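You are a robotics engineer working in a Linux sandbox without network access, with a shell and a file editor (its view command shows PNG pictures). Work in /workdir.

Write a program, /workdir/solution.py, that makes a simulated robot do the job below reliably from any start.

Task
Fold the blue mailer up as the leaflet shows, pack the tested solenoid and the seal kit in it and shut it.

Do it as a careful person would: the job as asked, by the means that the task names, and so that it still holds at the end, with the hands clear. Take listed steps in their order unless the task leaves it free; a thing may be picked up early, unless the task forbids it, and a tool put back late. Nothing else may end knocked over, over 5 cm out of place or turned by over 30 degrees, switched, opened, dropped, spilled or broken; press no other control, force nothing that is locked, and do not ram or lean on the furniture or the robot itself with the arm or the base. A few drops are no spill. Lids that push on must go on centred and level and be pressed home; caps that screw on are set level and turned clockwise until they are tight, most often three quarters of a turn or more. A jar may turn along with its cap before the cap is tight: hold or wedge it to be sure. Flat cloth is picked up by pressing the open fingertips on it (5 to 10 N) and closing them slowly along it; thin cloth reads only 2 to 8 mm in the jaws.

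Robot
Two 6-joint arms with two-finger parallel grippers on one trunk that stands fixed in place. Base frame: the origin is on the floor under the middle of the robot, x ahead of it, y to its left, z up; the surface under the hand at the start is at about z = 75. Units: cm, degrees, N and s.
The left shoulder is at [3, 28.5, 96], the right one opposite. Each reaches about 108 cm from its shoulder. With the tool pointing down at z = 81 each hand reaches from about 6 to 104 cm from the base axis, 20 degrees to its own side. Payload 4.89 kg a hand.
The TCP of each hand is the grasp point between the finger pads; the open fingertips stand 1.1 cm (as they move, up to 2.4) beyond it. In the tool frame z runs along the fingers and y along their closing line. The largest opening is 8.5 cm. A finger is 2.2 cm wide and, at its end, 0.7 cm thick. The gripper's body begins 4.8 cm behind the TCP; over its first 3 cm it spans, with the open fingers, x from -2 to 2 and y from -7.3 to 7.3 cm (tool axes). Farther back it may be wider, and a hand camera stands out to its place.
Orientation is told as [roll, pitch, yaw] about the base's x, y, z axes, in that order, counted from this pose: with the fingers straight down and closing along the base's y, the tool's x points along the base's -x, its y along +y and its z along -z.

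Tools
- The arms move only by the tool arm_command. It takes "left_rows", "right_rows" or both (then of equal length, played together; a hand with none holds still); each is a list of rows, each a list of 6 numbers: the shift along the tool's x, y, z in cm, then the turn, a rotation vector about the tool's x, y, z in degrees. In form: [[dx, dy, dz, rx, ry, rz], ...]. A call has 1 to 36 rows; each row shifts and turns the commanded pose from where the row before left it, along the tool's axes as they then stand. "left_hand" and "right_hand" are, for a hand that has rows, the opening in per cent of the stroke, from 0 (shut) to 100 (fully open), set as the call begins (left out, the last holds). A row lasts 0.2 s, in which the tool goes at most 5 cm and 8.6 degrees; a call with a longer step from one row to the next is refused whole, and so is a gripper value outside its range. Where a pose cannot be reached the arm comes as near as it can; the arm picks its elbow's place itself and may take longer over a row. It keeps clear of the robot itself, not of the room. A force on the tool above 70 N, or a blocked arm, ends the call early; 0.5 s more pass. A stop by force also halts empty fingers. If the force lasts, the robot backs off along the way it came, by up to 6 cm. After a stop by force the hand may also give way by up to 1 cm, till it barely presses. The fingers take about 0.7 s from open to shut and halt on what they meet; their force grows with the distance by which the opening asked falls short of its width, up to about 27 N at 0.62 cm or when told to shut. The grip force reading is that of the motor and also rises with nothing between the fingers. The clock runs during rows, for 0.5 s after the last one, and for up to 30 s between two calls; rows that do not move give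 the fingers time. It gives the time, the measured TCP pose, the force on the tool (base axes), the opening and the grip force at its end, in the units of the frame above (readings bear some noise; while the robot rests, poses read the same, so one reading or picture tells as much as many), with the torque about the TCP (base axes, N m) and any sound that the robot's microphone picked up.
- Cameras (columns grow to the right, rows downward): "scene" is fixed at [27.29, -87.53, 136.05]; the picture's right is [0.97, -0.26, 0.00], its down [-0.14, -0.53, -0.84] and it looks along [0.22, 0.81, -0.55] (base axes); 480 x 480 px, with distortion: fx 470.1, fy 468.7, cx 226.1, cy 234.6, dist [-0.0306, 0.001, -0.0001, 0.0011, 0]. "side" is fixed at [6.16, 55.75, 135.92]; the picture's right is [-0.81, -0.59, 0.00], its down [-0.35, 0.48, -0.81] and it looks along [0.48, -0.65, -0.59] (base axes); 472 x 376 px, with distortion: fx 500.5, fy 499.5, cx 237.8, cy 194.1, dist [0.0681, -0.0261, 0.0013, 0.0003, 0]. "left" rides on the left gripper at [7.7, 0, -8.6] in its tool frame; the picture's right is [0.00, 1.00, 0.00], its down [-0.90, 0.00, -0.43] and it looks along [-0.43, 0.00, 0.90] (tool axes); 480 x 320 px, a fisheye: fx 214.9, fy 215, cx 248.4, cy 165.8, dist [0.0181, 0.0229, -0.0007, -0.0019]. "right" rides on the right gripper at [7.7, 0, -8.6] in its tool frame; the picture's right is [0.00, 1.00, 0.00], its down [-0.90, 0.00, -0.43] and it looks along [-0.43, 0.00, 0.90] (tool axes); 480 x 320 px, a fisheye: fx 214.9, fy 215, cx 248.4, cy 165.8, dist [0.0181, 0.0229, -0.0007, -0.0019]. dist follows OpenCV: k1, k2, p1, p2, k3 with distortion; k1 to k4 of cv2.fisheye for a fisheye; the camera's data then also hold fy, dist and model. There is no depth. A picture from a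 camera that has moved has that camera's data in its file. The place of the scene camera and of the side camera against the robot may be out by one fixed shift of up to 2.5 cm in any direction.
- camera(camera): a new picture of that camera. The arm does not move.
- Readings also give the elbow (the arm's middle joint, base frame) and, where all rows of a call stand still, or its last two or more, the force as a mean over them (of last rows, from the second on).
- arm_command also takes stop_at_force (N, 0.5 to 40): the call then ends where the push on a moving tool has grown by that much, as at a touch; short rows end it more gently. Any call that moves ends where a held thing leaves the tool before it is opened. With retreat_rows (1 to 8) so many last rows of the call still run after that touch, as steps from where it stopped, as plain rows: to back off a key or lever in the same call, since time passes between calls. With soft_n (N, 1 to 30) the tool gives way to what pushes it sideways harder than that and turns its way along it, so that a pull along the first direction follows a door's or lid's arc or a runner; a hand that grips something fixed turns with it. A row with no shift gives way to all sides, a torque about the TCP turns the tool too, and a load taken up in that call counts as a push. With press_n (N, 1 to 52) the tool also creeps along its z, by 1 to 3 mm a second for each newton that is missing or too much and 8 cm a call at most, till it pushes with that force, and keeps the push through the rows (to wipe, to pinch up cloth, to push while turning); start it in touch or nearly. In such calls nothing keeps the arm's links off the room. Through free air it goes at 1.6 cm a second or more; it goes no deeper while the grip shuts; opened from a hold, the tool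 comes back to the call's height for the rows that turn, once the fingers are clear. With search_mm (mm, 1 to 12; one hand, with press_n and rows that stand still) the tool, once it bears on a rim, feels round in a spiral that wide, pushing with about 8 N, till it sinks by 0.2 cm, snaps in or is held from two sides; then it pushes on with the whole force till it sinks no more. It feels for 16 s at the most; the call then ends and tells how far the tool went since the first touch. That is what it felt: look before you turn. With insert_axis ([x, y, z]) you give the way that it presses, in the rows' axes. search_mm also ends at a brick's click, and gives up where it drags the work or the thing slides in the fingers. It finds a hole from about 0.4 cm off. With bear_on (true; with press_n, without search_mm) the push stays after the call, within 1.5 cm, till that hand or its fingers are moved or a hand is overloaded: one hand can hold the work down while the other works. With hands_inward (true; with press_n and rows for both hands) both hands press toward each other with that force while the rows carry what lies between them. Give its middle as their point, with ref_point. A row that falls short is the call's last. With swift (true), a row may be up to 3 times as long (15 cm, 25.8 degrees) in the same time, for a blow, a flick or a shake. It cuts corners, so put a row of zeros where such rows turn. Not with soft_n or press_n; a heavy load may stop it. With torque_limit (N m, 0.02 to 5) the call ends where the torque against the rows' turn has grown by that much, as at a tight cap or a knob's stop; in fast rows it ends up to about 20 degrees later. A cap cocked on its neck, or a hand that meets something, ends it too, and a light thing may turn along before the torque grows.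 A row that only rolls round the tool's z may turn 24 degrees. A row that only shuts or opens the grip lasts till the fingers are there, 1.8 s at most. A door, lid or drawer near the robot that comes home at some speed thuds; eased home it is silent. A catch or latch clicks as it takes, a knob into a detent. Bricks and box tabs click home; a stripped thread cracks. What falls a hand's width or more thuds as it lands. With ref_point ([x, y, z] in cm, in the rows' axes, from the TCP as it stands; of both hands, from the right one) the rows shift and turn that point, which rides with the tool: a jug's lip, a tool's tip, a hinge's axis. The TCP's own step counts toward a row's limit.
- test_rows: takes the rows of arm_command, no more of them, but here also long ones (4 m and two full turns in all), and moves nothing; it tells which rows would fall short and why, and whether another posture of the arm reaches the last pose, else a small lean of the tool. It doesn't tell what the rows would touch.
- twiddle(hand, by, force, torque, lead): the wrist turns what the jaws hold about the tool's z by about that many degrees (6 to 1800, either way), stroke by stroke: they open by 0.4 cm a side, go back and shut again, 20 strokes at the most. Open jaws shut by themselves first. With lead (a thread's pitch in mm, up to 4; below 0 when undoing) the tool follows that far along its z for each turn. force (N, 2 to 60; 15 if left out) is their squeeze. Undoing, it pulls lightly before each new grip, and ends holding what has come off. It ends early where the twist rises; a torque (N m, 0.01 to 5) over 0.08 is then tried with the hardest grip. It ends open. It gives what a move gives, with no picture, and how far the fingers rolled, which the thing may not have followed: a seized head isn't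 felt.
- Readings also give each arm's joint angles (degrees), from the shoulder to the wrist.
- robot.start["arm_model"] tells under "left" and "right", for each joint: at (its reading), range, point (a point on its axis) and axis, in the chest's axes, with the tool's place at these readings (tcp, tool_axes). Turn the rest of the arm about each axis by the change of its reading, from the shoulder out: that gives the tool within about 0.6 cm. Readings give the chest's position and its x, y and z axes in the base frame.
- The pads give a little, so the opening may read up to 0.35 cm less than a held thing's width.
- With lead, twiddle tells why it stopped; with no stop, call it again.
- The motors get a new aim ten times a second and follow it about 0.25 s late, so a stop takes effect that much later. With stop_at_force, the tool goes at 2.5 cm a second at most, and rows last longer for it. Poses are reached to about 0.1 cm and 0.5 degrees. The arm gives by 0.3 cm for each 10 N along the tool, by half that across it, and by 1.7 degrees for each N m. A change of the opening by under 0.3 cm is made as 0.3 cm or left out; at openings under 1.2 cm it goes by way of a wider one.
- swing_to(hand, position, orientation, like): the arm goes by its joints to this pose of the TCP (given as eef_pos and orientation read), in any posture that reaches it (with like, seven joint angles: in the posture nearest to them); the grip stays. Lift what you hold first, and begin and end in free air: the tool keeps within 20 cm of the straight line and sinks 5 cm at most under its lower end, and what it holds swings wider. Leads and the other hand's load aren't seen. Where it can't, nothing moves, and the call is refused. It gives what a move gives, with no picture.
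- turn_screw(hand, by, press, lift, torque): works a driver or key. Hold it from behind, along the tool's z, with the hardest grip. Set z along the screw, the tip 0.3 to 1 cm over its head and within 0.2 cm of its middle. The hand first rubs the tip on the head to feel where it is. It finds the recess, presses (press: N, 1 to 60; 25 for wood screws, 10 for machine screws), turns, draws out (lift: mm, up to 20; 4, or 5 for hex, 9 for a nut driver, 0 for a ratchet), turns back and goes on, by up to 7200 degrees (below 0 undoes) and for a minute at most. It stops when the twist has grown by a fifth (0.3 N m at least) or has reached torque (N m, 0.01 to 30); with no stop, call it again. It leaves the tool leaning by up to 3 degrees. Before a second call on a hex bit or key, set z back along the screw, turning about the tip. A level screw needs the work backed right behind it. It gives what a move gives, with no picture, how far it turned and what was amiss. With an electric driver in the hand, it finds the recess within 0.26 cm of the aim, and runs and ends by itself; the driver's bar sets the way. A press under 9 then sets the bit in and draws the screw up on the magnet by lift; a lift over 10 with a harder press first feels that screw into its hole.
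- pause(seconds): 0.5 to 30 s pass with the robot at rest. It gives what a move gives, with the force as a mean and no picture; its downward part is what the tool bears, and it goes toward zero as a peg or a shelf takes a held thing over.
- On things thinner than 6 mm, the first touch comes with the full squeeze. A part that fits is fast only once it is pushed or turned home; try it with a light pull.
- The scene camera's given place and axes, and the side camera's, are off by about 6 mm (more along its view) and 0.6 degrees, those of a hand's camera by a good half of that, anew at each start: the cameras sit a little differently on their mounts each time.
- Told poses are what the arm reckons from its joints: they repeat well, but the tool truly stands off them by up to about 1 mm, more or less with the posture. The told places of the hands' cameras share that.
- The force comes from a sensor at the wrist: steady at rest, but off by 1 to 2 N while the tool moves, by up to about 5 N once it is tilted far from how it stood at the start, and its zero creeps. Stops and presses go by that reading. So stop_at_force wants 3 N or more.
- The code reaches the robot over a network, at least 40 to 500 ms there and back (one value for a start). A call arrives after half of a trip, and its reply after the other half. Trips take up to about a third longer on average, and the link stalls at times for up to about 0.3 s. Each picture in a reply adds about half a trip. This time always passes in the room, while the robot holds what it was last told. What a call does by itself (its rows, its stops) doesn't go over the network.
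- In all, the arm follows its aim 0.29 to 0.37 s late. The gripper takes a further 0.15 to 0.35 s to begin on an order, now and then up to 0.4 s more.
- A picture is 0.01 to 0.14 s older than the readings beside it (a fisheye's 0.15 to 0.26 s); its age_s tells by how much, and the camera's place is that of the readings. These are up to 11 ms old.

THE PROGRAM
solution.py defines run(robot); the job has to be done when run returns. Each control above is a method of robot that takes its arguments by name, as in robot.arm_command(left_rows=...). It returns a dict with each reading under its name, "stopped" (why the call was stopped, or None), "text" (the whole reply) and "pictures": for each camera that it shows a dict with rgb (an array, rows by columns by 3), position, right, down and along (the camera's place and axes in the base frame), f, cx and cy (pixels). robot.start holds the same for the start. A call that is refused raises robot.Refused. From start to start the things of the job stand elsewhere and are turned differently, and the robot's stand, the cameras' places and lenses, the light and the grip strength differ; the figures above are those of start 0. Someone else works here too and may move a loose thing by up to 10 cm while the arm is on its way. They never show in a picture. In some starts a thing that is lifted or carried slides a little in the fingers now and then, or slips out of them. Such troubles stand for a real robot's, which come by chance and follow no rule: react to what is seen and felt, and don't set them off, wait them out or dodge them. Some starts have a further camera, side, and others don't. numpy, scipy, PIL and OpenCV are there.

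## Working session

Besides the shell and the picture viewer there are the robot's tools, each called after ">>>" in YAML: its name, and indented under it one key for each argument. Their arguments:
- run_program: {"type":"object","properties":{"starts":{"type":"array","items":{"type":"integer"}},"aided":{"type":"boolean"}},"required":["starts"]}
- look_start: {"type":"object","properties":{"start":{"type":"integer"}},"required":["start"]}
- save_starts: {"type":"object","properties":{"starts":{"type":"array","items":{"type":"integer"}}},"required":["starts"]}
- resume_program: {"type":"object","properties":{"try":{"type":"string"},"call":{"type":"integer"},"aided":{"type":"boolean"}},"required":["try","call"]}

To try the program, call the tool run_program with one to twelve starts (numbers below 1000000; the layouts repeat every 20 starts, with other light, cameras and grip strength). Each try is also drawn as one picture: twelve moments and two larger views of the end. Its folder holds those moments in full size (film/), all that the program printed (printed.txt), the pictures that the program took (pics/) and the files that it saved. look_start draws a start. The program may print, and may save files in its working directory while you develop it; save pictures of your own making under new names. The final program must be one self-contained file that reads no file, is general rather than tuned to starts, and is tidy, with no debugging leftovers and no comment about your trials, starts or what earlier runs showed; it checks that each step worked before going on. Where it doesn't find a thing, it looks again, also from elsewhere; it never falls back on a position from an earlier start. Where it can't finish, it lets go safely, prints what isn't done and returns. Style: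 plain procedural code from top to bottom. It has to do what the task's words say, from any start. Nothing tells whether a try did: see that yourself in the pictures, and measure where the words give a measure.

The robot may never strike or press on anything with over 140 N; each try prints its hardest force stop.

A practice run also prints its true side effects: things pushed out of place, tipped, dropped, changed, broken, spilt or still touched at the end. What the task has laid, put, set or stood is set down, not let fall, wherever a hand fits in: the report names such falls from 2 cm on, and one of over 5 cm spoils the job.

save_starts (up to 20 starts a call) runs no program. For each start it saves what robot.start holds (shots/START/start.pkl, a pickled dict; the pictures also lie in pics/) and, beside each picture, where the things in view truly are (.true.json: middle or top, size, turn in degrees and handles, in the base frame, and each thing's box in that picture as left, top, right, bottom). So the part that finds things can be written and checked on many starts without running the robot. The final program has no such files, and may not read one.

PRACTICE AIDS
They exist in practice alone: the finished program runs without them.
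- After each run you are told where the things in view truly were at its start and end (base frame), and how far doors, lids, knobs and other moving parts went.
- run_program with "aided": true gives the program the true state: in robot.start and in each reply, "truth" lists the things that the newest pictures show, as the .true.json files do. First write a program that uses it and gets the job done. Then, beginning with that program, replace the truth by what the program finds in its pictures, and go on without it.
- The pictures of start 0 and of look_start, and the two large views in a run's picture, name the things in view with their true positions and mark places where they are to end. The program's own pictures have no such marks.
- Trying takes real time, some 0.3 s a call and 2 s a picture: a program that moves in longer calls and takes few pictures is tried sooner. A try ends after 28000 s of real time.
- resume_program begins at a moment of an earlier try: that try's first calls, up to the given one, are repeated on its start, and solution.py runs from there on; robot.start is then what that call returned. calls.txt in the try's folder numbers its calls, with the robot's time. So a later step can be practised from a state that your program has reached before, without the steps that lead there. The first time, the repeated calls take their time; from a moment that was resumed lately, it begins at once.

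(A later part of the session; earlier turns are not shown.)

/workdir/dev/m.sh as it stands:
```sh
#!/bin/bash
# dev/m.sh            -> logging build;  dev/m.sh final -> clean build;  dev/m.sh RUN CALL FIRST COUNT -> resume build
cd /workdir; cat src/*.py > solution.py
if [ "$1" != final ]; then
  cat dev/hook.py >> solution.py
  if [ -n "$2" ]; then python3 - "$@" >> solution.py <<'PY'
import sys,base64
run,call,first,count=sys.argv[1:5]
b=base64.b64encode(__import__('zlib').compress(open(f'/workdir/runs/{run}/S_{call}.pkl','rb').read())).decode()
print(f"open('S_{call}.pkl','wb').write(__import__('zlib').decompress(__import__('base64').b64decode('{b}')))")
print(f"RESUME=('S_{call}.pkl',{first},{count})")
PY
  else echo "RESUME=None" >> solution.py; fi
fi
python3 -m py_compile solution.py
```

```bash
cd /workdir; cat dev/hook.py; cat dev/s.sh; cat dev/l.sh; cat dev/lk.py; cat dev/t13.py; cat dev/x.sh; cat dev/ed.py
```

```text
# ---- development hooks
import sys as _sys, pickle as _pickle
np.set_printoptions(precision=2, suppress=True, linewidth=200)
_L = {'n': 0, 'seen': {}, 'T': {}}
def log(*a): print(*a, file=_L['f'], flush=True)
def _short(n): return ''.join(w[0] for w in n.split()).upper() if n != 'lid' else 'LID'
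def _things(r):
    t = r.get('truth') or []
    if isinstance(t, dict): t = t.get('things', t)
    return {x['name'].replace('blue mailer ', ''): x for x in t}
class _Proxy:
    def __init__(self, robot): self.r = robot; self.start = robot.start; self.Refused = robot.Refused
    def __getattr__(self, name):
        def call(**kw):
            r = getattr(self.r, name)(**kw); _L['n'] += 1
            f = _sys._getframe(1); names = []
            while f and f.f_code.co_name not in ('run', '_run'):
                if f.f_code.co_name not in ('f', 'send', 'move', '<lambda>', '<listcomp>', 'shift', 'go'): names.append(f.f_code.co_name)
                f = f.f_back
            s = f"#{_L['n']} {'.'.join(names[::-1])}"
            old, S['last'] = S['last'], r
            for h in HANDS:
                if h + '_rows' in kw:
                    s += f" | {h[0]} " + ','.join('%.1f' % x for x in where(h)) + ' F' + ','.join('%.0f' % x for x in force(h)) + (f" w{opening(h)}" if 0.05 < opening(h) < 8.3 else '')
                elif name == 'arm_command' and np.linalg.norm(force(h)) > (40 if not r.get('stopped') or 'changed by as' in r['stopped'] or 'held thing' in r['stopped'] else 0) or _L.get('both') and name == 'arm_command':
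                    s += f" | ({h[0]} " + ','.join('%.1f' % x for x in where(h)) + ' F' + ','.join('%.0f' % x for x in force(h)) + ')'
            S['last'] = old
            if r.get('stopped'): s += ' touch' if 'changed by as' in r['stopped'] else ' !!STOP ' + r['stopped'][:75]
            if r.get('heard'): s += ' !!HEARD ' + r['heard']
            T = _things(r); _L['T'].update(T); seen = _L['seen']; t = ''
            for n in sorted(T):
                if 'now' in T[n] and abs(T[n]['now'] - seen.get(n, 0)) >= 2.5:
                    seen[n] = T[n]['now']; t += f" {_short(n)}={T[n]['now']:.0f}"
            for n, tag in (('blue mailer', 'box'), ('seal kit', 'kit'), ('tested solenoid', 'sol')):
                if n in T:
                    m = T[n]; b = np.array([*m['centre'], m['yaw'] / 5])
                    if np.abs(b - seen.get(n, 0)).max() > 0.25:
                        seen[n] = b; t += f" {tag}{m['centre']}{m['yaw']:.0f}".replace(', ', ',') + (f"t{m['tilt']}" if m.get('tilt') else '')
            log(s + (' ||' + t if t else ''))
            return r
        return call
def _err(p):
    m = _L['T'].get('blue mailer')
    return None if not m else np.array([p[0] - m['centre'][0], p[1] - m['centre'][1], wrap(p[2] - m['yaw'])])
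_find_mailer, _find_thing, _calibrate, _lay_out, _run = find_mailer, find_thing, calibrate, lay_out, run
def find_mailer(pics, folds, *a, **k):
    r = _find_mailer(pics, folds, *a, **k)
    log('  @@ mailer', r[0], 'err', _err(r[0]), 'mech', _err(S['box']), ' '.join(f'{_short(k).lower()}{r[1][k]:.0f}' for k in (a[1] if len(a) > 1 else ())), *['%.3f' % x for x in r[2:]]); return r
def find_thing(pics, name, *a, **k):
    r = _find_thing(pics, name, *a, **k); log('  @@', name, '%.2f' % r[0], r[1]); return r
def calibrate(*a):
    r = _calibrate(*a); log('  @@ cal err', _err(r[1]), S['left', 'mount'], S['right', 'mount']); return r
def lay_out(pics):
    _lay_out(pics); log('  @@ spots', S['spots'])
    cv2.imwrite('map.png', np.dstack([S['bare'] * 120, needed_room() * 120, (footprint('solenoid', 0) | footprint('seal kit', 0)) * 255]).astype(np.uint8)[::-1, ::-1])
_hold_front = hold_front
def hold_front(hand):
    _hold_front(hand); log('  @@ felt', _err(S['box']))
def _wrapped(task, step):
    def f():
        log('==', task, _L['n'])
        _pickle.dump({k: v for k, v in S.items() if k not in ('robot', 'last', 'pics')}, open(f"S_{_L['n']}.pkl", 'wb'))
        try: step()
        except Setback as e: log('  !!SETBACK', e); raise
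    return f
JOB = [(t, _wrapped(t, s)) for t, s in JOB]
def run(robot):
    _L['f'] = open('log.txt', 'w'); _L['T'].update(_things(robot.start))
    if RESUME:
        global JOB
        path, first, count = RESUME
        _L['n'] = int(re.search(r'S_(\d+)', path).group(1)); JOB = JOB[first:first + count]
        keep = _pickle.load(open(path, 'rb'))
        class D(dict):
            def clear(self): pass
            def update(self, **k): dict.update(self, **k); dict.update(self, keep); keep.clear()
        globals()['S'] = D()
    _run(_Proxy(robot))
#!/bin/bash
# summary of runs: dev/s.sh 050
python3 - "$@" <<'P'
import sys,re,glob
for d in sorted(glob.glob(f'/workdir/runs/{sys.argv[1]}*')):
    L=open(d+'/log.txt').read().splitlines()
    print('#####',d.split('/')[-1],open(d+'/printed.txt').read().strip().split('\n')[-1][:60])
    steps=[l.split()[-1] for l in L if l.startswith('==')]
    errs=[m.group(1).split() for l in L for m in [re.search(r'@@ mailer.*? err \[(.*?)\]',l)] if m]
    fits=['min %.2f'%min(float(l.split()[-1]) for l in L if '@@ mailer' in l)]
    errs=[[max((e[i] for e in errs[2:]),key=lambda x:abs(float(x)),default=0) for i in range(3)]] if errs else []
    fits+=[' '.join(l.split()[1][:3]+re.search(r' 0(\.\d+)',l).group(1) for l in L if re.search('@@ s[oe]',l) and 'spots' not in l)]
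    print(' steps',' '.join(steps),'| fits',' '.join(fits))
    if errs: print(' err',' '.join('/'.join('%.1f'%float(x) for x in e) for e in errs).replace('0.','.').replace('-.0','0').replace('.0','0'))
    print(' felt',' '.join(l.split('[')[1].split()[1] for l in L if '@@ felt' in l))
    st={}
    for l in L:
        for k,v in re.findall(r'([A-Z]{2,3})=(-?\d+)',l): st[k]=v
        m=re.search(r'F(-?\d+),(-?\d+),(-?\d+)',l)
        big=m and max(abs(int(x)) for x in m.groups())>12 and not re.search(r'press|overfold',l)
        if '!!' in l and 'held thing' not in l and 'click' not in l or big or ('held thing' in l and re.search('carry|pick',l)): print('  ',l[:190])
    print(' end',' '.join(f'{k}{v}' for k,v in st.items()),'clicks',sum(l.count('click') for l in L))
P
#!/bin/bash
# compact log: dev/l.sh RUN [from] [to]
d=$(ls -d /workdir/runs/$1* | head -1)
python3 - "$d/log.txt" "${2:-0}" "${3:-99999}" <<'P'
import sys,re
n=0
for l in open(sys.argv[1]):
    m=re.match(r'#(\d+)',l)
    if m: n=int(m.group(1))
    if not int(sys.argv[2])<=n<=int(sys.argv[3]): continue
    if m and '||' not in l and '!!' not in l and re.search(r'(snap|rise|view_from|let_go|travel)\b',l): continue
    l=re.sub(r'^(#\d+) \S*?([a-z_]+(\.[a-z_]+)?) ',r'\1 \2 ',l).replace('-0,','0,').replace(',-0 ',',0 ').replace(' | ',' ')
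    print(l.rstrip()[:170])
P
# helpers: pictures of a run by call number, with the true folds at that call
import sys,time,pickle,re; sys.path.insert(0,'/workdir/dev')
from tools import loadpic, truth, glob, tile, save
exec(''.join(open(f'/workdir/src/{n}.py').read() for n in ('a_base','b_vision','c_motion','d_table')))
np.set_printoptions(precision=2,suppress=True,linewidth=200)
KEY=dict(BW='back',FW='front',LID='lid',TF='flap',LBE='left back ear',RBE='right back ear',LFE='left front ear',RFE='right front ear',LOW='left side',ROW='right side',LLW='left wing',RLW='right wing',LW='left wing',RW='right wing')
def runpics(run):
    files=[f for f in sorted(glob.glob(f'/workdir/runs/{run}/pics/*.png'),key=lambda f:int(f.split('/')[-1].split('_')[0])) if '/000_' not in f]
    out=[]; folds=dict(FLAT); T={}; step=''; k=0
    for l in open(f'/workdir/runs/{run}/log.txt'):
        if l.startswith('=='): step=l[3:].strip()
        if not l.startswith('#'): continue
        for a,v in re.findall(r'([A-Z]{2,3})=(-?\d+)',l):
            if a in KEY: folds[KEY[a]]=float(v)
        for a,p,y in re.findall(r'(box|kit|sol)\[(.*?)\](-?\d+)',l):
            p=[float(x) for x in p.split(',')]; T[a]=np.array([p[0],p[1],float(y)]); T[a+'z']=p[2]
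        if re.match(r'#\d+ \S*snap',l):
            out.append(dict(n=int(l[1:].split()[0]),who=l.split()[1],file=files[k],folds=dict(folds),T=dict(T),step=step)); k+=1
    return out
def prepare(run,P):
    S.clear(); f=sorted(glob.glob(f'/workdir/runs/{run}/S_*.pkl'),key=lambda f:int(f.split('_')[-1][:-4]))[-1]
    S.update(pickle.load(open(f,'rb')))
    for h in HANDS: S.pop((h,'tint'),None)
    for p in P[:2]: dev(p)
def dev(p): return develop('left' if 'left' in p['file'] else 'right',loadpic(p['file']))
def overlay(pic,place,folds,zoom=2,size=(150,200)):
    im=cv2.resize(pic['rgb'],None,fx=zoom,fy=zoom,interpolation=cv2.INTER_CUBIC)
    cs,_=cv2.findContours(blue_card(pic).astype(np.uint8),cv2.RETR_LIST,cv2.CHAIN_APPROX_NONE); cv2.drawContours(im,[c*zoom+zoom//2 for c in cs],-1,(255,0,0),1)
    for p in card(folds): cv2.polylines(im,[np.round((project(pic,to_base(place,p))+.5)*zoom).astype(np.int32)],True,(255,255,0),1)
    c=project(pic,to_base(place,[0,2,6])); r0=int(np.clip(c[1]-size[0]/2,0,320-size[0])); c0=int(np.clip(c[0]-size[1]/2,0,480-size[1]))
    return im[r0*zoom:(r0+size[0])*zoom,c0*zoom:(c0+size[1])*zoom]
exec(open('/workdir/dev/lk.py').read())
for run in sys.argv[1:]:
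    P=runpics(run); prepare(run,P); out=run+':'; last=None
    for a,b in zip(P,P[1:]):
        if b['n']==a['n']+1 and 'packed' in a['who'] or 'view_from' in a['who'] and b['n']==a['n']+1 and a['folds']['left side']>80:
            T=a['T']; pics=[dev(a),dev(b)]; out+=' |'
            for name,k in (('solenoid','sol'),('seal kit','kit')):
                u,v,_=to_local(T['box'],[*T[k][:2],75]); sc,pl=find_thing(pics,name,T['box'],(5,2))
                out+=' %s%.2f'%('+' if abs(u)<8 and abs(v)<5 else '-',sc)+('(%.1f)'%np.linalg.norm((pl-T[k])[:2]) if abs(u)<8 and abs(v)<5 else '')
    print(out.replace('0.','.'))
#!/bin/bash
# dev/x.sh RUN PKLCALL CALL  (experiment in dev/x.py, function x)
cd /workdir; dev/m.sh $1 $2 0 1
cat dev/x.py >> solution.py
cat >> solution.py <<P

def _x():
    _L['n'] = $3; S['aim'] = {h: measured(h) for h in HANDS}; x()
JOB = [('x', _wrapped('x', _x))]
P
python3 -m py_compile solution.py
def sub(path, old, new):
    s=open(path).read()
    assert s.count(old)==1, (path, old, s.count(old))
    open(path,'w').write(s.replace(old,new))
def between(path, a, b, new):
    s=open(path).read()
    i=s.index(a); j=s.index(b,i) if b else len(s)
    open(path,'w').write(s[:i]+new+s[j:])
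A,B,C,D,E,F=[f'/workdir/src/{n}.py' for n in ('a_base','b_vision','c_motion','d_table','e_fold','f_run')]
```

```bash
cd /workdir; dev/m.sh final; wc -l solution.py; tail -5 solution.py
```

```text
1366 solution.py
                back_off()
        else:
            print('Not done: ' + '; '.join(task for task, _ in JOB[index:]))
            return
    print('The mailer is folded, packed and shut.')
```

>>> run_program:
  starts: [300,301,302,303,304,305,306,307,308,309]
  aided: false

```text
start 300: the program ran to its end; ended at 1113 s after 442 calls; force stops 0; side effects: none; picture: runs/070_start300/film.png
truly, at the start (base frame, cm): blue mailer middle [42.8, -8.4, 75.1], turned -82.0 degrees; tested solenoid middle [38.9, 21.1, 76.2], turned 161.0 degrees; blue mailer inside top [43.2, -8.4, 75.3], turned -82.0 degrees; seal kit middle [40.6, -40.0, 75.9], turned -38.0 degrees; red spool middle [48.5, -55.1, 77.6], turned -90.0 degrees; blue mailer left lid wing middle [58.8, 4.6, 75.1], turned to 0.0 degrees (shut 90.0, open 0.0); gold spool middle [48.5, -59.7, 77.5], turned -90.0 degrees; blue mailer left back ear middle [49.8, 4.2, 75.1], turned to 0.0 degrees (shut 90.0, open 0.0); blue mailer tuck flap middle [68.6, -4.7, 75.1], turned to -0.0 degrees (shut 90.0, open 0.0); black spool middle [48.5, -64.3, 77.4], turned -90.0 degrees; blue mailer lid middle [60.3, -5.9, 75.1], turned to -0.0 degrees (shut 90.0, open 0.0); blue spring middle [41.0, -55.1, 76.7], turned -90.0 degrees; green spring middle [41.0, -59.7, 76.6], turned -90.0 degrees; blue mailer back wall middle [51.6, -7.1, 75.1], turned to -0.0 degrees (shut 90.0, open 0.0); silver spool middle [48.5, -68.9, 77.3], turned -90.0 degrees; blue mailer left wall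 top middle [40.5, 7.6, 75.1], turned to 0.0 degrees (shut 90.0, open 0.0)
truly, at the end (base frame, cm): blue mailer middle [50.7, -6.7, 75.1], turned -91.0 degrees; tested solenoid middle [50.6, -3.1, 76.5], turned -91.0 degrees; blue mailer inside top [51.1, -6.7, 75.3], turned -91.0 degrees; seal kit middle [50.8, -8.6, 76.2], turned -1.0 degrees; blue mailer left wall top middle [50.9, 2.4, 81.6], turned to 93.0 degrees (shut 90.0, open 0.0); blue mailer right wall top middle [50.5, -15.7, 81.6], turned to 94.2 degrees (shut 90.0, open 0.0); blue mailer left lid wing middle [51.0, 1.4, 79.0], turned to 92.0 degrees (shut 90.0, open 0.0); blue mailer right lid wing middle [50.6, -14.9, 79.0], turned to 90.0 degrees (shut 90.0, open 0.0); blue mailer left back ear middle [54.0, 2.3, 78.2], turned to 89.5 degrees (shut 90.0, open 0.0); blue mailer left outer wall middle [50.9, 2.7, 78.4], turned to 89.6 degrees (shut 90.0, open 0.0); blue mailer right back ear middle [53.6, -15.7, 78.2], turned to 89.5 degrees (shut 90.0, open 0.0); blue mailer right outer wall middle [50.5, -16.0, 78.4], turned to 89.6 degrees (shut 90.0, open 0.0); blue mailer left inner wall middle [50.9, 2.0, 78.4], turned to 86.4 degrees (shut 90.0, open 0.0); blue mailer right inner wall middle [50.5, -15.3, 78.4], turned to 85.2 degrees (shut 90.0, open 0.0); blue mailer left front ear middle [47.7, 2.4, 78.3], turned to 89.5 degrees (shut 90.0, open 0.0); blue mailer right front ear middle [47.3, -15.6, 78.3], turned to 89.5 degrees (shut 90.0, open 0.0)
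truly, parts that move: blue mailer left lid wing turns from 90 (shut) to 0 (open) degrees: 0 at the start, -17.3 to 172 on the way, 92 at the end; blue mailer left back ear turns from 90 (shut) to 0 (open) degrees: 0 at the start, -77.8 to 167.9 on the way, 89.5 at the end; blue mailer tuck flap turns from 90 (shut) to 0 (open) degrees: -0 at the start, -15.6 to 119.2 on the way, 88.3 at the end; blue mailer lid turns from 90 (shut) to 0 (open) degrees: -0 at the start, -1.7 to 91.4 on the way, 91.3 at the end; blue mailer back wall turns from 90 (shut) to 0 (open) degrees: -0 at the start, -0 to 163 on the way, 91 at the end; blue mailer left wall top turns from 90 (shut) to 0 (open) degrees: 0 at the start, -0.6 to 99.5 on the way, 93 at the end; blue mailer right inner wall turns from 90 (shut) to 0 (open) degrees: 0 at the start, 0 to 99.9 on the way, 85.2 at the end; blue mailer right lid wing turns from 90 (shut) to 0 (open) degrees: 0 at the start, -17.5 to 169.1 on the way, 90 at the end
Setback on the way to line up the blank: stopped in row 12 (right hand): the held thing left the tool; the commanded pose is now the measured one
Setback on the way to pack the solenoid: the solenoid is not between the fingers
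The mailer is folded, packed and shut.

start 301: the program ran to its end; ended at 1018 s after 421 calls; force stops 0; side effects: none; picture: runs/070_start301/film.png
truly, at the start (base frame, cm): blue mailer middle [59.9, 8.7, 75.1], turned -64.0 degrees; tested solenoid middle [50.1, 40.1, 76.2], turned 160.0 degrees; blue mailer inside top [60.3, 8.8, 75.3], turned -64.0 degrees; seal kit middle [54.6, -19.8, 75.9], turned 130.0 degrees; blue mailer left inner wall middle [51.2, 26.3, 75.1], turned to 0.0 degrees (shut 90.0, open 0.0); blue mailer left wall top middle [52.7, 23.2, 75.1], turned to 0.0 degrees (shut 90.0, open 0.0); blue mailer left outer wall middle [54.3, 20.0, 75.1], turned to -0.0 degrees (shut 90.0, open 0.0); blue mailer left back ear middle [62.7, 22.9, 75.1], turned to 0.0 degrees (shut 90.0, open 0.0); red spool middle [58.5, -35.1, 77.6], turned -90.0 degrees; blue mailer left front ear middle [47.0, 15.1, 75.1], turned to -0.0 degrees (shut 90.0, open 0.0); blue mailer right inner wall middle [68.7, -9.0, 75.1], turned to 0.0 degrees (shut 90.0, open 0.0); gold spool middle [58.5, -39.7, 77.5], turned -90.0 degrees; blue mailer left lid wing middle [71.0, 26.0, 75.1], turned to 0.0 degrees (shut 90.0, open 0.0); blue mailer right wall top middle [67.1, -5.8, 75.1], turned to 0.0 degrees (shut 90.0, open 0.0); blue spring middle [51.0, -35.1, 76.7], turned -90.0 degrees; blue mailer back wall middle [67.9, 12.6, 75.1], turned to -0.0 degrees (shut 90.0, open 0.0)
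truly, at the end (base frame, cm): blue mailer middle [50.5, 6.9, 75.1], turned -90.0 degrees; tested solenoid middle [50.7, 10.2, 76.5], turned -89.0 degrees; blue mailer inside top [50.9, 6.9, 75.3], turned -90.0 degrees; seal kit middle [50.5, 4.7, 76.2], turned -180.0 degrees; blue mailer right wall top middle [50.5, -2.2, 81.6], turned to 92.6 degrees (shut 90.0, open 0.0); blue mailer left wall top middle [50.4, 15.9, 81.6], turned to 93.0 degrees (shut 90.0, open 0.0); blue mailer left lid wing middle [50.5, 15.0, 79.0], turned to 91.4 degrees (shut 90.0, open 0.0); blue mailer right lid wing middle [50.6, -1.3, 79.0], turned to 91.0 degrees (shut 90.0, open 0.0); blue mailer left back ear middle [53.5, 15.9, 78.2], turned to 89.5 degrees (shut 90.0, open 0.0); blue mailer right back ear middle [53.6, -2.1, 78.2], turned to 89.5 degrees (shut 90.0, open 0.0); blue mailer right outer wall middle [50.5, -2.5, 78.4], turned to 89.6 degrees (shut 90.0, open 0.0); blue mailer left outer wall middle [50.4, 16.2, 78.4], turned to 89.6 degrees (shut 90.0, open 0.0); blue mailer right inner wall middle [50.5, -1.8, 78.4], turned to 86.8 degrees (shut 90.0, open 0.0); blue mailer left inner wall middle [50.4, 15.5, 78.4], turned to 86.4 degrees (shut 90.0, open 0.0); blue mailer right front ear middle [47.3, -2.2, 78.3], turned to 89.5 degrees (shut 90.0, open 0.0); blue mailer left front ear middle [47.2, 15.9, 78.3], turned to 89.5 degrees (shut 90.0, open 0.0)
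truly, parts that move: blue mailer left inner wall turns from 90 (shut) to 0 (open) degrees: 0 at the start, 0 to 108.7 on the way, 86.4 at the end; blue mailer left wall top turns from 90 (shut) to 0 (open) degrees: 0 at the start, 0 to 99.4 on the way, 93 at the end; blue mailer left outer wall turns from 90 (shut) to 0 (open) degrees: -0 at the start, -0 to 90.4 on the way, 89.6 at the end; blue mailer left back ear turns from 90 (shut) to 0 (open) degrees: 0 at the start, -76.3 to 169.1 on the way, 89.5 at the end; blue mailer left front ear turns from 90 (shut) to 0 (open) degrees: -0 at the start, -68.5 to 171.3 on the way, 89.5 at the end; blue mailer right inner wall turns from 90 (shut) to 0 (open) degrees: 0 at the start, 0 to 110 on the way, 86.8 at the end; blue mailer left lid wing turns from 90 (shut) to 0 (open) degrees: 0 at the start, -17.3 to 171.7 on the way, 91.4 at the end; blue mailer right wall top turns from 90 (shut) to 0 (open) degrees: 0 at the start, -0.7 to 96.4 on the way, 92.6 at the end
The mailer is folded, packed and shut.

start 302: the program ran to its end; ended at 1044 s after 437 calls; force stops 0; side effects: none; picture: runs/070_start302/film.png
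truly, at the start (base frame, cm): blue mailer middle [42.0, 6.9, 75.1], turned -91.0 degrees; tested solenoid middle [53.3, 23.4, 76.2], turned -97.0 degrees; blue mailer inside top [42.4, 6.9, 75.3], turned -91.0 degrees; seal kit middle [46.3, -26.9, 75.9], turned 48.0 degrees; blue mailer left back ear middle [51.1, 18.2, 75.1], turned to 0.0 degrees (shut 90.0, open 0.0); blue mailer left wall top middle [42.4, 23.1, 75.1], turned to 0.0 degrees (shut 90.0, open 0.0); blue mailer left outer wall middle [42.3, 19.5, 75.1], turned to -0.0 degrees (shut 90.0, open 0.0); blue mailer left inner wall middle [42.5, 26.6, 75.1], turned to 0.0 degrees (shut 90.0, open 0.0); blue mailer left lid wing middle [59.9, 17.1, 75.1], turned to 0.0 degrees (shut 90.0, open 0.0); blue mailer back wall middle [51.0, 6.7, 75.1], turned to -0.0 degrees (shut 90.0, open 0.0); blue mailer right lid wing middle [59.5, -4.1, 75.1], turned to 0.0 degrees (shut 90.0, open 0.0); blue mailer lid middle [59.7, 6.5, 75.1], turned to -0.0 degrees (shut 90.0, open 0.0); blue mailer left front ear middle [33.5, 18.6, 75.1], turned to -0.0 degrees (shut 90.0, open 0.0); blue mailer right back ear middle [50.6, -4.8, 75.1], turned to 0.0 degrees (shut 90.0, open 0.0); blue mailer right inner wall middle [41.6, -12.8, 75.1], turned to 0.0 degrees (shut 90.0, open 0.0); blue mailer tuck flap middle [68.1, 6.4, 75.1], turned to -0.0 degrees (shut 90.0, open 0.0)
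truly, at the end (base frame, cm): blue mailer middle [50.7, 2.1, 75.1], turned -89.0 degrees; tested solenoid middle [50.7, 5.6, 76.5], turned -89.0 degrees; blue mailer inside top [51.1, 2.1, 75.3], turned -89.0 degrees; seal kit middle [50.8, 0.2, 76.2], turned 2.0 degrees; blue mailer right wall top middle [50.8, -6.9, 81.6], turned to 93.1 degrees (shut 90.0, open 0.0); blue mailer left wall top middle [50.6, 11.1, 81.6], turned to 92.9 degrees (shut 90.0, open 0.0); blue mailer right lid wing middle [50.9, -6.1, 79.0], turned to 90.6 degrees (shut 90.0, open 0.0); blue mailer left lid wing middle [50.7, 10.2, 79.0], turned to 91.5 degrees (shut 90.0, open 0.0); blue mailer left back ear middle [53.6, 11.2, 78.2], turned to 89.5 degrees (shut 90.0, open 0.0); blue mailer right back ear middle [53.9, -6.9, 78.2], turned to 89.5 degrees (shut 90.0, open 0.0); blue mailer right outer wall middle [50.8, -7.3, 78.4], turned to 89.6 degrees (shut 90.0, open 0.0); blue mailer left outer wall middle [50.6, 11.4, 78.4], turned to 89.6 degrees (shut 90.0, open 0.0); blue mailer right inner wall middle [50.8, -6.5, 78.4], turned to 86.3 degrees (shut 90.0, open 0.0); blue mailer left inner wall middle [50.6, 10.7, 78.4], turned to 86.5 degrees (shut 90.0, open 0.0); blue mailer right front ear middle [47.6, -7.0, 78.3], turned to 89.5 degrees (shut 90.0, open 0.0); blue mailer left front ear middle [47.4, 11.1, 78.3], turned to 89.5 degrees (shut 90.0, open 0.0)
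truly, parts that move: blue mailer left back ear turns from 90 (shut) to 0 (open) degrees: 0 at the start, -77.4 to 169 on the way, 89.5 at the end; blue mailer left wall top turns from 90 (shut) to 0 (open) degrees: 0 at the start, -0.1 to 99.4 on the way, 92.9 at the end; blue mailer left outer wall turns from 90 (shut) to 0 (open) degrees: -0 at the start, -0 to 90.4 on the way, 89.6 at the end; blue mailer left inner wall turns from 90 (shut) to 0 (open) degrees: 0 at the start, 0 to 108.4 on the way, 86.5 at the end; blue mailer left lid wing turns from 90 (shut) to 0 (open) degrees: 0 at the start, -17.2 to 172 on the way, 91.5 at the end; blue mailer back wall turns from 90 (shut) to 0 (open) degrees: -0 at the start, -0 to 163.1 on the way, 91.1 at the end; blue mailer right lid wing turns from 90 (shut) to 0 (open) degrees: 0 at the start, -17.7 to 171.3 on the way, 90.6 at the end; blue mailer lid turns from 90 (shut) to 0 (open) degrees: -0 at the start, -1.6 to 91.3 on the way, 91.3 at the end
Setback on the way to line up the blank: the seal kit is not between the fingers
The mailer is folded, packed and shut.

start 303: the program ran to its end; ended at 1117 s after 446 calls; force stops 0; side effects: none; picture: runs/070_start303/film.png
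truly, at the start (base frame, cm): blue mailer middle [65.9, 3.9, 75.1], turned -140.0 degrees; tested solenoid middle [52.8, 23.9, 76.2], turned -43.0 degrees; blue mailer inside top [66.1, 3.6, 75.3], turned -140.0 degrees; seal kit middle [53.2, -21.0, 75.9], turned 94.0 degrees; blue mailer right inner wall middle [50.7, -8.7, 75.1], turned to 0.0 degrees (shut 90.0, open 0.0); blue mailer right wall top middle [53.4, -6.4, 75.1], turned to 0.0 degrees (shut 90.0, open 0.0); blue mailer right back ear middle [62.6, -10.2, 75.1], turned to 0.0 degrees (shut 90.0, open 0.0); blue mailer right outer wall middle [56.1, -4.1, 75.1], turned to -0.0 degrees (shut 90.0, open 0.0); blue mailer right lid wing middle [68.9, -16.5, 75.1], turned to 0.0 degrees (shut 90.0, open 0.0); blue mailer left front ear middle [69.1, 18.0, 75.1], turned to -0.0 degrees (shut 90.0, open 0.0); blue mailer front wall middle [60.2, 10.7, 75.1], turned to 0.0 degrees (shut 90.0, open 0.0); blue mailer right front ear middle [51.4, 3.3, 75.1], turned to -0.0 degrees (shut 90.0, open 0.0); blue spring middle [56.0, -40.1, 76.7], turned -90.0 degrees; red spool middle [63.5, -40.1, 77.6], turned -90.0 degrees; blue mailer back wall middle [71.5, -3.0, 75.1], turned to -0.0 degrees (shut 90.0, open 0.0); blue mailer lid middle [77.1, -9.7, 75.1], turned to -0.0 degrees (shut 90.0, open 0.0)
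truly, at the end (base frame, cm): blue mailer middle [53.3, 2.1, 75.1], turned -90.0 degrees; tested solenoid middle [53.2, 5.5, 76.5], turned 1.0 degrees; blue mailer inside top [53.7, 2.2, 75.3], turned -90.0 degrees; seal kit middle [53.4, 0.1, 76.2], turned 0.0 degrees; blue mailer left wall top middle [53.3, 11.3, 81.8], turned to 72.2 degrees (shut 90.0, open 0.0); blue mailer right wall top middle [53.4, -6.9, 81.6], turned to 92.6 degrees (shut 90.0, open 0.0); blue mailer right lid wing middle [53.5, -6.0, 79.1], turned to 90.9 degrees (shut 90.0, open 0.0); blue mailer left lid wing middle [53.4, 9.4, 79.3], turned to 112.2 degrees (shut 90.0, open 0.0); blue mailer left back ear middle [56.4, 11.2, 78.2], turned to 89.4 degrees (shut 90.0, open 0.0); blue mailer right back ear middle [56.4, -6.9, 78.2], turned to 89.5 degrees (shut 90.0, open 0.0); blue mailer left outer wall middle [53.3, 11.6, 78.4], turned to 88.4 degrees (shut 90.0, open 0.0); blue mailer right outer wall middle [53.4, -7.2, 78.4], turned to 89.6 degrees (shut 90.0, open 0.0); blue mailer left inner wall middle [53.3, 9.7, 78.9], turned to 86.0 degrees (shut 90.0, open 0.0); blue mailer right inner wall middle [53.4, -6.5, 78.4], turned to 86.8 degrees (shut 90.0, open 0.0); blue mailer right front ear middle [50.2, -6.9, 78.3], turned to 89.5 degrees (shut 90.0, open 0.0); blue mailer left front ear middle [50.1, 11.2, 78.3], turned to 89.5 degrees (shut 90.0, open 0.0)
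truly, parts that move: blue mailer right inner wall turns from 90 (shut) to 0 (open) degrees: 0 at the start, 0 to 109.6 on the way, 86.8 at the end; blue mailer right wall top turns from 90 (shut) to 0 (open) degrees: 0 at the start, -0.7 to 98.1 on the way, 92.6 at the end; blue mailer right back ear turns from 90 (shut) to 0 (open) degrees: 0 at the start, -76.8 to 169.6 on the way, 89.5 at the end; blue mailer right outer wall turns from 90 (shut) to 0 (open) degrees: -0 at the start, -0.4 to 90.4 on the way, 89.6 at the end; blue mailer right lid wing turns from 90 (shut) to 0 (open) degrees: 0 at the start, -17.6 to 171 on the way, 90.9 at the end; blue mailer left front ear turns from 90 (shut) to 0 (open) degrees: -0 at the start, -67.4 to 170.6 on the way, 89.5 at the end; blue mailer front wall turns from 90 (shut) to 0 (open) degrees: 0 at the start, 0 to 160.1 on the way, 89.3 at the end; blue mailer right front ear turns from 90 (shut) to 0 (open) degrees: -0 at the start, -74.8 to 171 on the way, 89.5 at the end
Setback on the way to roll the side walls: the left side wall did not close over its ears
Setback on the way to pack the solenoid: stopped in row 6 (left hand): the held thing left the tool; the commanded pose is now the measured one
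The mailer is folded, packed and shut.

start 304: the program ran to its end; ended at 1090 s after 442 calls; force stops 0; side effects: none; picture: runs/070_start304/film.png
truly, at the start (base frame, cm): blue mailer middle [63.1, 1.3, 75.1], turned -111.0 degrees; tested solenoid middle [51.1, 36.8, 76.2], turned 39.0 degrees; blue mailer inside top [63.5, 1.2, 75.3], turned -111.0 degrees; seal kit middle [74.8, -27.4, 75.9], turned -106.0 degrees; blue mailer right inner wall middle [56.1, -17.1, 75.1], turned to 0.0 degrees (shut 90.0, open 0.0); blue mailer left front ear middle [59.0, 15.2, 75.1], turned to -0.0 degrees (shut 90.0, open 0.0); blue mailer right wall top middle [57.4, -13.8, 75.1], turned to 0.0 degrees (shut 90.0, open 0.0); blue mailer left wall top middle [68.8, 16.5, 75.1], turned to 0.0 degrees (shut 90.0, open 0.0); blue mailer left inner wall middle [70.1, 19.8, 75.1], turned to 0.0 degrees (shut 90.0, open 0.0); blue mailer left outer wall middle [67.6, 13.1, 75.1], turned to -0.0 degrees (shut 90.0, open 0.0); blue mailer right outer wall middle [58.7, -10.5, 75.1], turned to -0.0 degrees (shut 90.0, open 0.0); blue spring middle [56.0, -40.1, 76.7], turned -90.0 degrees; blue mailer right front ear middle [50.8, -6.3, 75.1], turned to -0.0 degrees (shut 90.0, open 0.0); red spool middle [63.5, -40.1, 77.6], turned -90.0 degrees; blue mailer front wall middle [54.8, 4.5, 75.1], turned to 0.0 degrees (shut 90.0, open 0.0); blue mailer right back ear middle [67.2, -12.5, 75.1], turned to 0.0 degrees (shut 90.0, open 0.0)
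truly, at the end (base frame, cm): blue mailer middle [54.3, 1.9, 75.1], turned -90.0 degrees; tested solenoid middle [53.9, 5.5, 76.5], turned -90.0 degrees; blue mailer inside top [54.7, 1.9, 75.3], turned -90.0 degrees; seal kit middle [54.6, 0.0, 76.2], turned 180.0 degrees; blue mailer right wall top middle [54.2, -7.1, 81.6], turned to 92.7 degrees (shut 90.0, open 0.0); blue mailer left wall top middle [54.3, 11.0, 81.6], turned to 93.1 degrees (shut 90.0, open 0.0); blue mailer right lid wing middle [54.4, -6.2, 79.0], turned to 91.6 degrees (shut 90.0, open 0.0); blue mailer left lid wing middle [54.4, 10.1, 79.0], turned to 89.9 degrees (shut 90.0, open 0.0); blue mailer right back ear middle [57.3, -7.1, 78.2], turned to 89.5 degrees (shut 90.0, open 0.0); blue mailer left back ear middle [57.4, 10.9, 78.2], turned to 89.5 degrees (shut 90.0, open 0.0); blue mailer right outer wall middle [54.2, -7.4, 78.4], turned to 89.6 degrees (shut 90.0, open 0.0); blue mailer left outer wall middle [54.3, 11.3, 78.4], turned to 89.6 degrees (shut 90.0, open 0.0); blue mailer right inner wall middle [54.2, -6.7, 78.4], turned to 86.6 degrees (shut 90.0, open 0.0); blue mailer left inner wall middle [54.3, 10.6, 78.4], turned to 86.3 degrees (shut 90.0, open 0.0); blue mailer right front ear middle [51.1, -7.1, 78.3], turned to 89.5 degrees (shut 90.0, open 0.0); blue mailer left front ear middle [51.1, 11.0, 78.3], turned to 89.5 degrees (shut 90.0, open 0.0)
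truly, parts that move: blue mailer right inner wall turns from 90 (shut) to 0 (open) degrees: 0 at the start, 0 to 110.2 on the way, 86.6 at the end; blue mailer left front ear turns from 90 (shut) to 0 (open) degrees: -0 at the start, -68.2 to 170.3 on the way, 89.5 at the end; blue mailer right wall top turns from 90 (shut) to 0 (open) degrees: 0 at the start, -0.7 to 95.1 on the way, 92.7 at the end; blue mailer left wall top turns from 90 (shut) to 0 (open) degrees: 0 at the start, 0 to 99.4 on the way, 93.1 at the end; blue mailer left inner wall turns from 90 (shut) to 0 (open) degrees: 0 at the start, 0 to 110.1 on the way, 86.3 at the end; blue mailer left outer wall turns from 90 (shut) to 0 (open) degrees: -0 at the start, -0 to 90.4 on the way, 89.6 at the end; blue mailer right outer wall turns from 90 (shut) to 0 (open) degrees: -0 at the start, -1.6 to 90.4 on the way, 89.6 at the end; blue mailer right front ear turns from 90 (shut) to 0 (open) degrees: -0 at the start, -75.3 to 172 on the way, 89.5 at the end
Setback on the way to pack the solenoid: stopped in row 10 (left hand): the held thing left the tool; the commanded pose is now the measured one
Setback on the way to pack the solenoid: stopped in row 17 (left hand): the held thing left the tool; the commanded pose is now the measured one
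The mailer is folded, packed and shut.

start 305: the program ran to its end; ended at 1006 s after 402 calls; force stops 0; side effects: none; picture: runs/070_start305/film.png
truly, at the start (base frame, cm): blue mailer middle [55.3, 3.8, 75.1], turned -128.0 degrees; tested solenoid middle [60.0, 29.4, 76.2], turned -53.0 degrees; blue mailer inside top [55.6, 3.6, 75.3], turned -128.0 degrees; seal kit middle [60.3, -28.2, 75.9], turned -178.0 degrees; blue mailer right back ear middle [55.2, -10.6, 75.1], turned to 0.0 degrees (shut 90.0, open 0.0); blue mailer right lid wing middle [62.7, -15.4, 75.1], turned to 0.0 degrees (shut 90.0, open 0.0); blue mailer right wall top middle [45.4, -9.0, 75.1], turned to 0.0 degrees (shut 90.0, open 0.0); blue mailer right outer wall middle [47.6, -6.1, 75.1], turned to -0.0 degrees (shut 90.0, open 0.0); blue mailer right inner wall middle [43.2, -11.7, 75.1], turned to 0.0 degrees (shut 90.0, open 0.0); blue mailer left front ear middle [55.5, 18.3, 75.1], turned to -0.0 degrees (shut 90.0, open 0.0); blue mailer back wall middle [62.3, -1.7, 75.1], turned to -0.0 degrees (shut 90.0, open 0.0); blue mailer left inner wall middle [67.4, 19.4, 75.1], turned to 0.0 degrees (shut 90.0, open 0.0); blue mailer left wall top middle [65.3, 16.6, 75.1], turned to 0.0 degrees (shut 90.0, open 0.0); blue mailer lid middle [69.2, -7.0, 75.1], turned to -0.0 degrees (shut 90.0, open 0.0); blue mailer left outer wall middle [63.1, 13.8, 75.1], turned to -0.0 degrees (shut 90.0, open 0.0); blue mailer right front ear middle [41.3, 0.1, 75.1], turned to -0.0 degrees (shut 90.0, open 0.0)
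truly, at the end (base frame, cm): blue mailer middle [51.1, -3.0, 75.1], turned -90.0 degrees; tested solenoid middle [51.1, 0.5, 76.5], turned -90.0 degrees; blue mailer inside top [51.5, -3.0, 75.3], turned -90.0 degrees; seal kit middle [51.7, -5.1, 76.2], turned 180.0 degrees; blue mailer left wall top middle [51.1, 6.0, 81.6], turned to 93.7 degrees (shut 90.0, open 0.0); blue mailer right wall top middle [51.0, -12.0, 81.6], turned to 93.7 degrees (shut 90.0, open 0.0); blue mailer left lid wing middle [51.3, 5.2, 79.0], turned to 89.7 degrees (shut 90.0, open 0.0); blue mailer right lid wing middle [51.2, -11.2, 79.0], turned to 90.7 degrees (shut 90.0, open 0.0); blue mailer left back ear middle [54.2, 6.0, 78.2], turned to 89.5 degrees (shut 90.0, open 0.0); blue mailer right back ear middle [54.1, -12.0, 78.2], turned to 89.5 degrees (shut 90.0, open 0.0); blue mailer left outer wall middle [51.1, 6.4, 78.4], turned to 89.6 degrees (shut 90.0, open 0.0); blue mailer right outer wall middle [51.0, -12.3, 78.4], turned to 89.6 degrees (shut 90.0, open 0.0); blue mailer left inner wall middle [51.1, 5.7, 78.4], turned to 85.7 degrees (shut 90.0, open 0.0); blue mailer right inner wall middle [51.0, -11.6, 78.4], turned to 85.6 degrees (shut 90.0, open 0.0); blue mailer left front ear middle [48.0, 6.1, 78.3], turned to 89.5 degrees (shut 90.0, open 0.0); blue mailer right front ear middle [47.8, -12.0, 78.3], turned to 89.5 degrees (shut 90.0, open 0.0)
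truly, parts that move: blue mailer right back ear turns from 90 (shut) to 0 (open) degrees: 0 at the start, -76.8 to 170.2 on the way, 89.5 at the end; blue mailer right lid wing turns from 90 (shut) to 0 (open) degrees: 0 at the start, -17.8 to 170.8 on the way, 90.7 at the end; blue mailer right wall top turns from 90 (shut) to 0 (open) degrees: 0 at the start, 0 to 98.2 on the way, 93.7 at the end; blue mailer right outer wall turns from 90 (shut) to 0 (open) degrees: -0 at the start, -0 to 90.4 on the way, 89.6 at the end; blue mailer right inner wall turns from 90 (shut) to 0 (open) degrees: 0 at the start, 0 to 99.3 on the way, 85.6 at the end; blue mailer left front ear turns from 90 (shut) to 0 (open) degrees: -0 at the start, -68.2 to 172 on the way, 89.5 at the end; blue mailer back wall turns from 90 (shut) to 0 (open) degrees: -0 at the start, -0 to 162.9 on the way, 90.9 at the end; blue mailer left inner wall turns from 90 (shut) to 0 (open) degrees: 0 at the start, 0 to 105.6 on the way, 85.7 at the end
The mailer is folded, packed and shut.

start 306: the program ran to its end; ended at 1028 s after 416 calls; force stops 0; side effects: none; picture: runs/070_start306/film.png
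truly, at the start (base frame, cm): blue mailer middle [56.8, 2.4, 75.1], turned 23.0 degrees; tested solenoid middle [47.4, 38.1, 76.2], turned -131.0 degrees; blue mailer inside top [56.6, 2.7, 75.3], turned 23.0 degrees; seal kit middle [73.4, -15.5, 75.9], turned 167.0 degrees; blue mailer right lid wing middle [59.7, 22.8, 75.1], turned to 0.0 degrees (shut 90.0, open 0.0); blue mailer tuck flap middle [46.7, 26.4, 75.1], turned to -0.0 degrees (shut 90.0, open 0.0); blue mailer lid middle [49.9, 18.6, 75.1], turned to -0.0 degrees (shut 90.0, open 0.0); blue mailer right back ear middle [64.0, 14.9, 75.1], turned to 0.0 degrees (shut 90.0, open 0.0); blue mailer back wall middle [53.3, 10.6, 75.1], turned to -0.0 degrees (shut 90.0, open 0.0); blue mailer left front ear middle [49.6, -10.2, 75.1], turned to -0.0 degrees (shut 90.0, open 0.0); blue mailer left lid wing middle [40.2, 14.5, 75.1], turned to 0.0 degrees (shut 90.0, open 0.0); blue mailer front wall middle [60.2, -5.8, 75.1], turned to 0.0 degrees (shut 90.0, open 0.0); blue mailer left outer wall middle [45.2, -2.5, 75.1], turned to -0.0 degrees (shut 90.0, open 0.0); blue mailer right outer wall middle [68.4, 7.3, 75.1], turned to -0.0 degrees (shut 90.0, open 0.0); blue mailer left wall top middle [41.9, -3.9, 75.1], turned to -0.0 degrees (shut 90.0, open 0.0); blue mailer right wall top middle [71.7, 8.7, 75.1], turned to 0.0 degrees (shut 90.0, open 0.0)
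truly, at the end (base frame, cm): blue mailer middle [52.3, 2.3, 75.1], turned -91.0 degrees; tested solenoid middle [52.2, 5.4, 76.5], turned -89.0 degrees; blue mailer inside top [52.7, 2.3, 75.3], turned -91.0 degrees; seal kit middle [52.3, 0.1, 76.2], turned 179.0 degrees; blue mailer right wall top middle [52.2, -6.8, 81.6], turned to 92.7 degrees (shut 90.0, open 0.0); blue mailer left wall top middle [52.4, 11.3, 81.6], turned to 92.9 degrees (shut 90.0, open 0.0); blue mailer right lid wing middle [52.3, -6.0, 79.0], turned to 89.1 degrees (shut 90.0, open 0.0); blue mailer left lid wing middle [52.5, 10.5, 79.0], turned to 89.1 degrees (shut 90.0, open 0.0); blue mailer right back ear middle [55.3, -6.8, 78.2], turned to 89.5 degrees (shut 90.0, open 0.0); blue mailer right outer wall middle [52.2, -7.1, 78.4], turned to 89.6 degrees (shut 90.0, open 0.0); blue mailer left outer wall middle [52.4, 11.6, 78.4], turned to 89.6 degrees (shut 90.0, open 0.0); blue mailer left back ear middle [55.4, 11.2, 78.2], turned to 89.5 degrees (shut 90.0, open 0.0); blue mailer right inner wall middle [52.2, -6.4, 78.4], turned to 86.6 degrees (shut 90.0, open 0.0); blue mailer left inner wall middle [52.4, 10.9, 78.4], turned to 86.5 degrees (shut 90.0, open 0.0); blue mailer left front ear middle [49.2, 11.3, 78.3], turned to 89.6 degrees (shut 90.0, open 0.0); blue mailer right front ear middle [49.0, -6.7, 78.3], turned to 89.5 degrees (shut 90.0, open 0.0)
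truly, parts that move: blue mailer right lid wing turns from 90 (shut) to 0 (open) degrees: 0 at the start, -14.4 to 167.4 on the way, 89.1 at the end; blue mailer tuck flap turns from 90 (shut) to 0 (open) degrees: -0 at the start, -15.9 to 108.6 on the way, 88.3 at the end; blue mailer lid turns from 90 (shut) to 0 (open) degrees: -0 at the start, -1.1 to 91.3 on the way, 91.3 at the end; blue mailer right back ear turns from 90 (shut) to 0 (open) degrees: 0 at the start, -75.6 to 165.6 on the way, 89.5 at the end; blue mailer back wall turns from 90 (shut) to 0 (open) degrees: -0 at the start, -0 to 162.8 on the way, 91.1 at the end; blue mailer left front ear turns from 90 (shut) to 0 (open) degrees: -0 at the start, -68.2 to 172 on the way, 89.6 at the end; blue mailer left lid wing turns from 90 (shut) to 0 (open) degrees: 0 at the start, -17.4 to 166.7 on the way, 89.1 at the end; blue mailer front wall turns from 90 (shut) to 0 (open) degrees: 0 at the start, 0 to 159.9 on the way, 89.2 at the end
The mailer is folded, packed and shut.

start 307: the program ran to its end; ended at 984 s after 397 calls; force stops 0; side effects: none; picture: runs/070_start307/film.png
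truly, at the start (base frame, cm): blue mailer middle [44.4, -5.0, 75.1], turned -93.0 degrees; tested solenoid middle [46.7, 24.2, 76.2], turned -30.0 degrees; blue mailer inside top [44.8, -5.0, 75.3], turned -93.0 degrees; seal kit middle [63.7, -37.6, 75.9], turned -158.0 degrees; blue mailer right lid wing middle [61.6, -16.4, 75.1], turned to 0.0 degrees (shut 90.0, open 0.0); blue mailer right back ear middle [52.7, -16.9, 75.1], turned to 0.0 degrees (shut 90.0, open 0.0); red spool middle [48.5, -50.1, 77.6], turned -90.0 degrees; blue mailer right inner wall middle [43.6, -24.7, 75.1], turned to 0.0 degrees (shut 90.0, open 0.0); blue mailer left inner wall middle [45.3, 14.7, 75.1], turned to 0.0 degrees (shut 90.0, open 0.0); blue mailer right wall top middle [43.7, -21.2, 75.1], turned to 0.0 degrees (shut 90.0, open 0.0); blue mailer left wall top middle [45.1, 11.2, 75.1], turned to 0.0 degrees (shut 90.0, open 0.0); blue mailer left back ear middle [53.7, 6.1, 75.1], turned to 0.0 degrees (shut 90.0, open 0.0); blue mailer right outer wall middle [43.9, -17.6, 75.1], turned to -0.0 degrees (shut 90.0, open 0.0); blue mailer left outer wall middle [45.0, 7.6, 75.1], turned to -0.0 degrees (shut 90.0, open 0.0); gold spool middle [48.5, -54.7, 77.5], turned -90.0 degrees; blue mailer left lid wing middle [62.5, 4.8, 75.1], turned to 0.0 degrees (shut 90.0, open 0.0)
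truly, at the end (base frame, cm): blue mailer middle [50.9, -6.9, 75.1], turned -90.0 degrees; tested solenoid middle [50.8, -3.4, 76.5], turned -90.0 degrees; blue mailer inside top [51.3, -6.9, 75.3], turned -90.0 degrees; blue mailer left wall top middle [50.9, 2.2, 81.6], turned to 93.0 degrees (shut 90.0, open 0.0); blue mailer right wall top middle [50.9, -15.9, 81.6], turned to 92.5 degrees (shut 90.0, open 0.0); blue mailer left lid wing middle [51.0, 1.4, 79.0], turned to 89.6 degrees (shut 90.0, open 0.0); blue mailer right lid wing middle [51.0, -15.0, 79.0], turned to 91.4 degrees (shut 90.0, open 0.0); blue mailer left back ear middle [54.0, 2.2, 78.2], turned to 89.5 degrees (shut 90.0, open 0.0); blue mailer left outer wall middle [50.9, 2.5, 78.4], turned to 89.6 degrees (shut 90.0, open 0.0); blue mailer right back ear middle [54.0, -15.9, 78.2], turned to 89.5 degrees (shut 90.0, open 0.0); blue mailer right outer wall middle [50.9, -16.2, 78.4], turned to 89.6 degrees (shut 90.0, open 0.0); blue mailer left inner wall middle [50.9, 1.8, 78.4], turned to 86.4 degrees (shut 90.0, open 0.0); blue mailer right inner wall middle [50.9, -15.5, 78.4], turned to 86.8 degrees (shut 90.0, open 0.0); blue mailer left front ear middle [47.7, 2.1, 78.3], turned to 89.6 degrees (shut 90.0, open 0.0); blue mailer right front ear middle [47.7, -15.9, 78.3], turned to 89.5 degrees (shut 90.0, open 0.0); blue mailer lid middle [50.9, -6.9, 81.4], turned to 91.3 degrees (shut 90.0, open 0.0)
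truly, parts that move: blue mailer right lid wing turns from 90 (shut) to 0 (open) degrees: 0 at the start, -17.7 to 171.7 on the way, 91.4 at the end; blue mailer right back ear turns from 90 (shut) to 0 (open) degrees: 0 at the start, -77.2 to 167.8 on the way, 89.5 at the end; blue mailer right inner wall turns from 90 (shut) to 0 (open) degrees: 0 at the start, 0 to 105.8 on the way, 86.8 at the end; blue mailer left inner wall turns from 90 (shut) to 0 (open) degrees: 0 at the start, 0 to 105.8 on the way, 86.4 at the end; blue mailer right wall top turns from 90 (shut) to 0 (open) degrees: 0 at the start, 0 to 94.1 on the way, 92.5 at the end; blue mailer left wall top turns from 90 (shut) to 0 (open) degrees: 0 at the start, -0.7 to 99.4 on the way, 93 at the end; blue mailer left back ear turns from 90 (shut) to 0 (open) degrees: 0 at the start, -77.2 to 166.5 on the way, 89.5 at the end; blue mailer right outer wall turns from 90 (shut) to 0 (open) degrees: -0 at the start, -0 to 90.4 on the way, 89.6 at the end
The mailer is folded, packed and shut.

start 308: the program ran to its end; ended at 1064 s after 417 calls; force stops 0; side effects: none; picture: runs/070_start308/film.png
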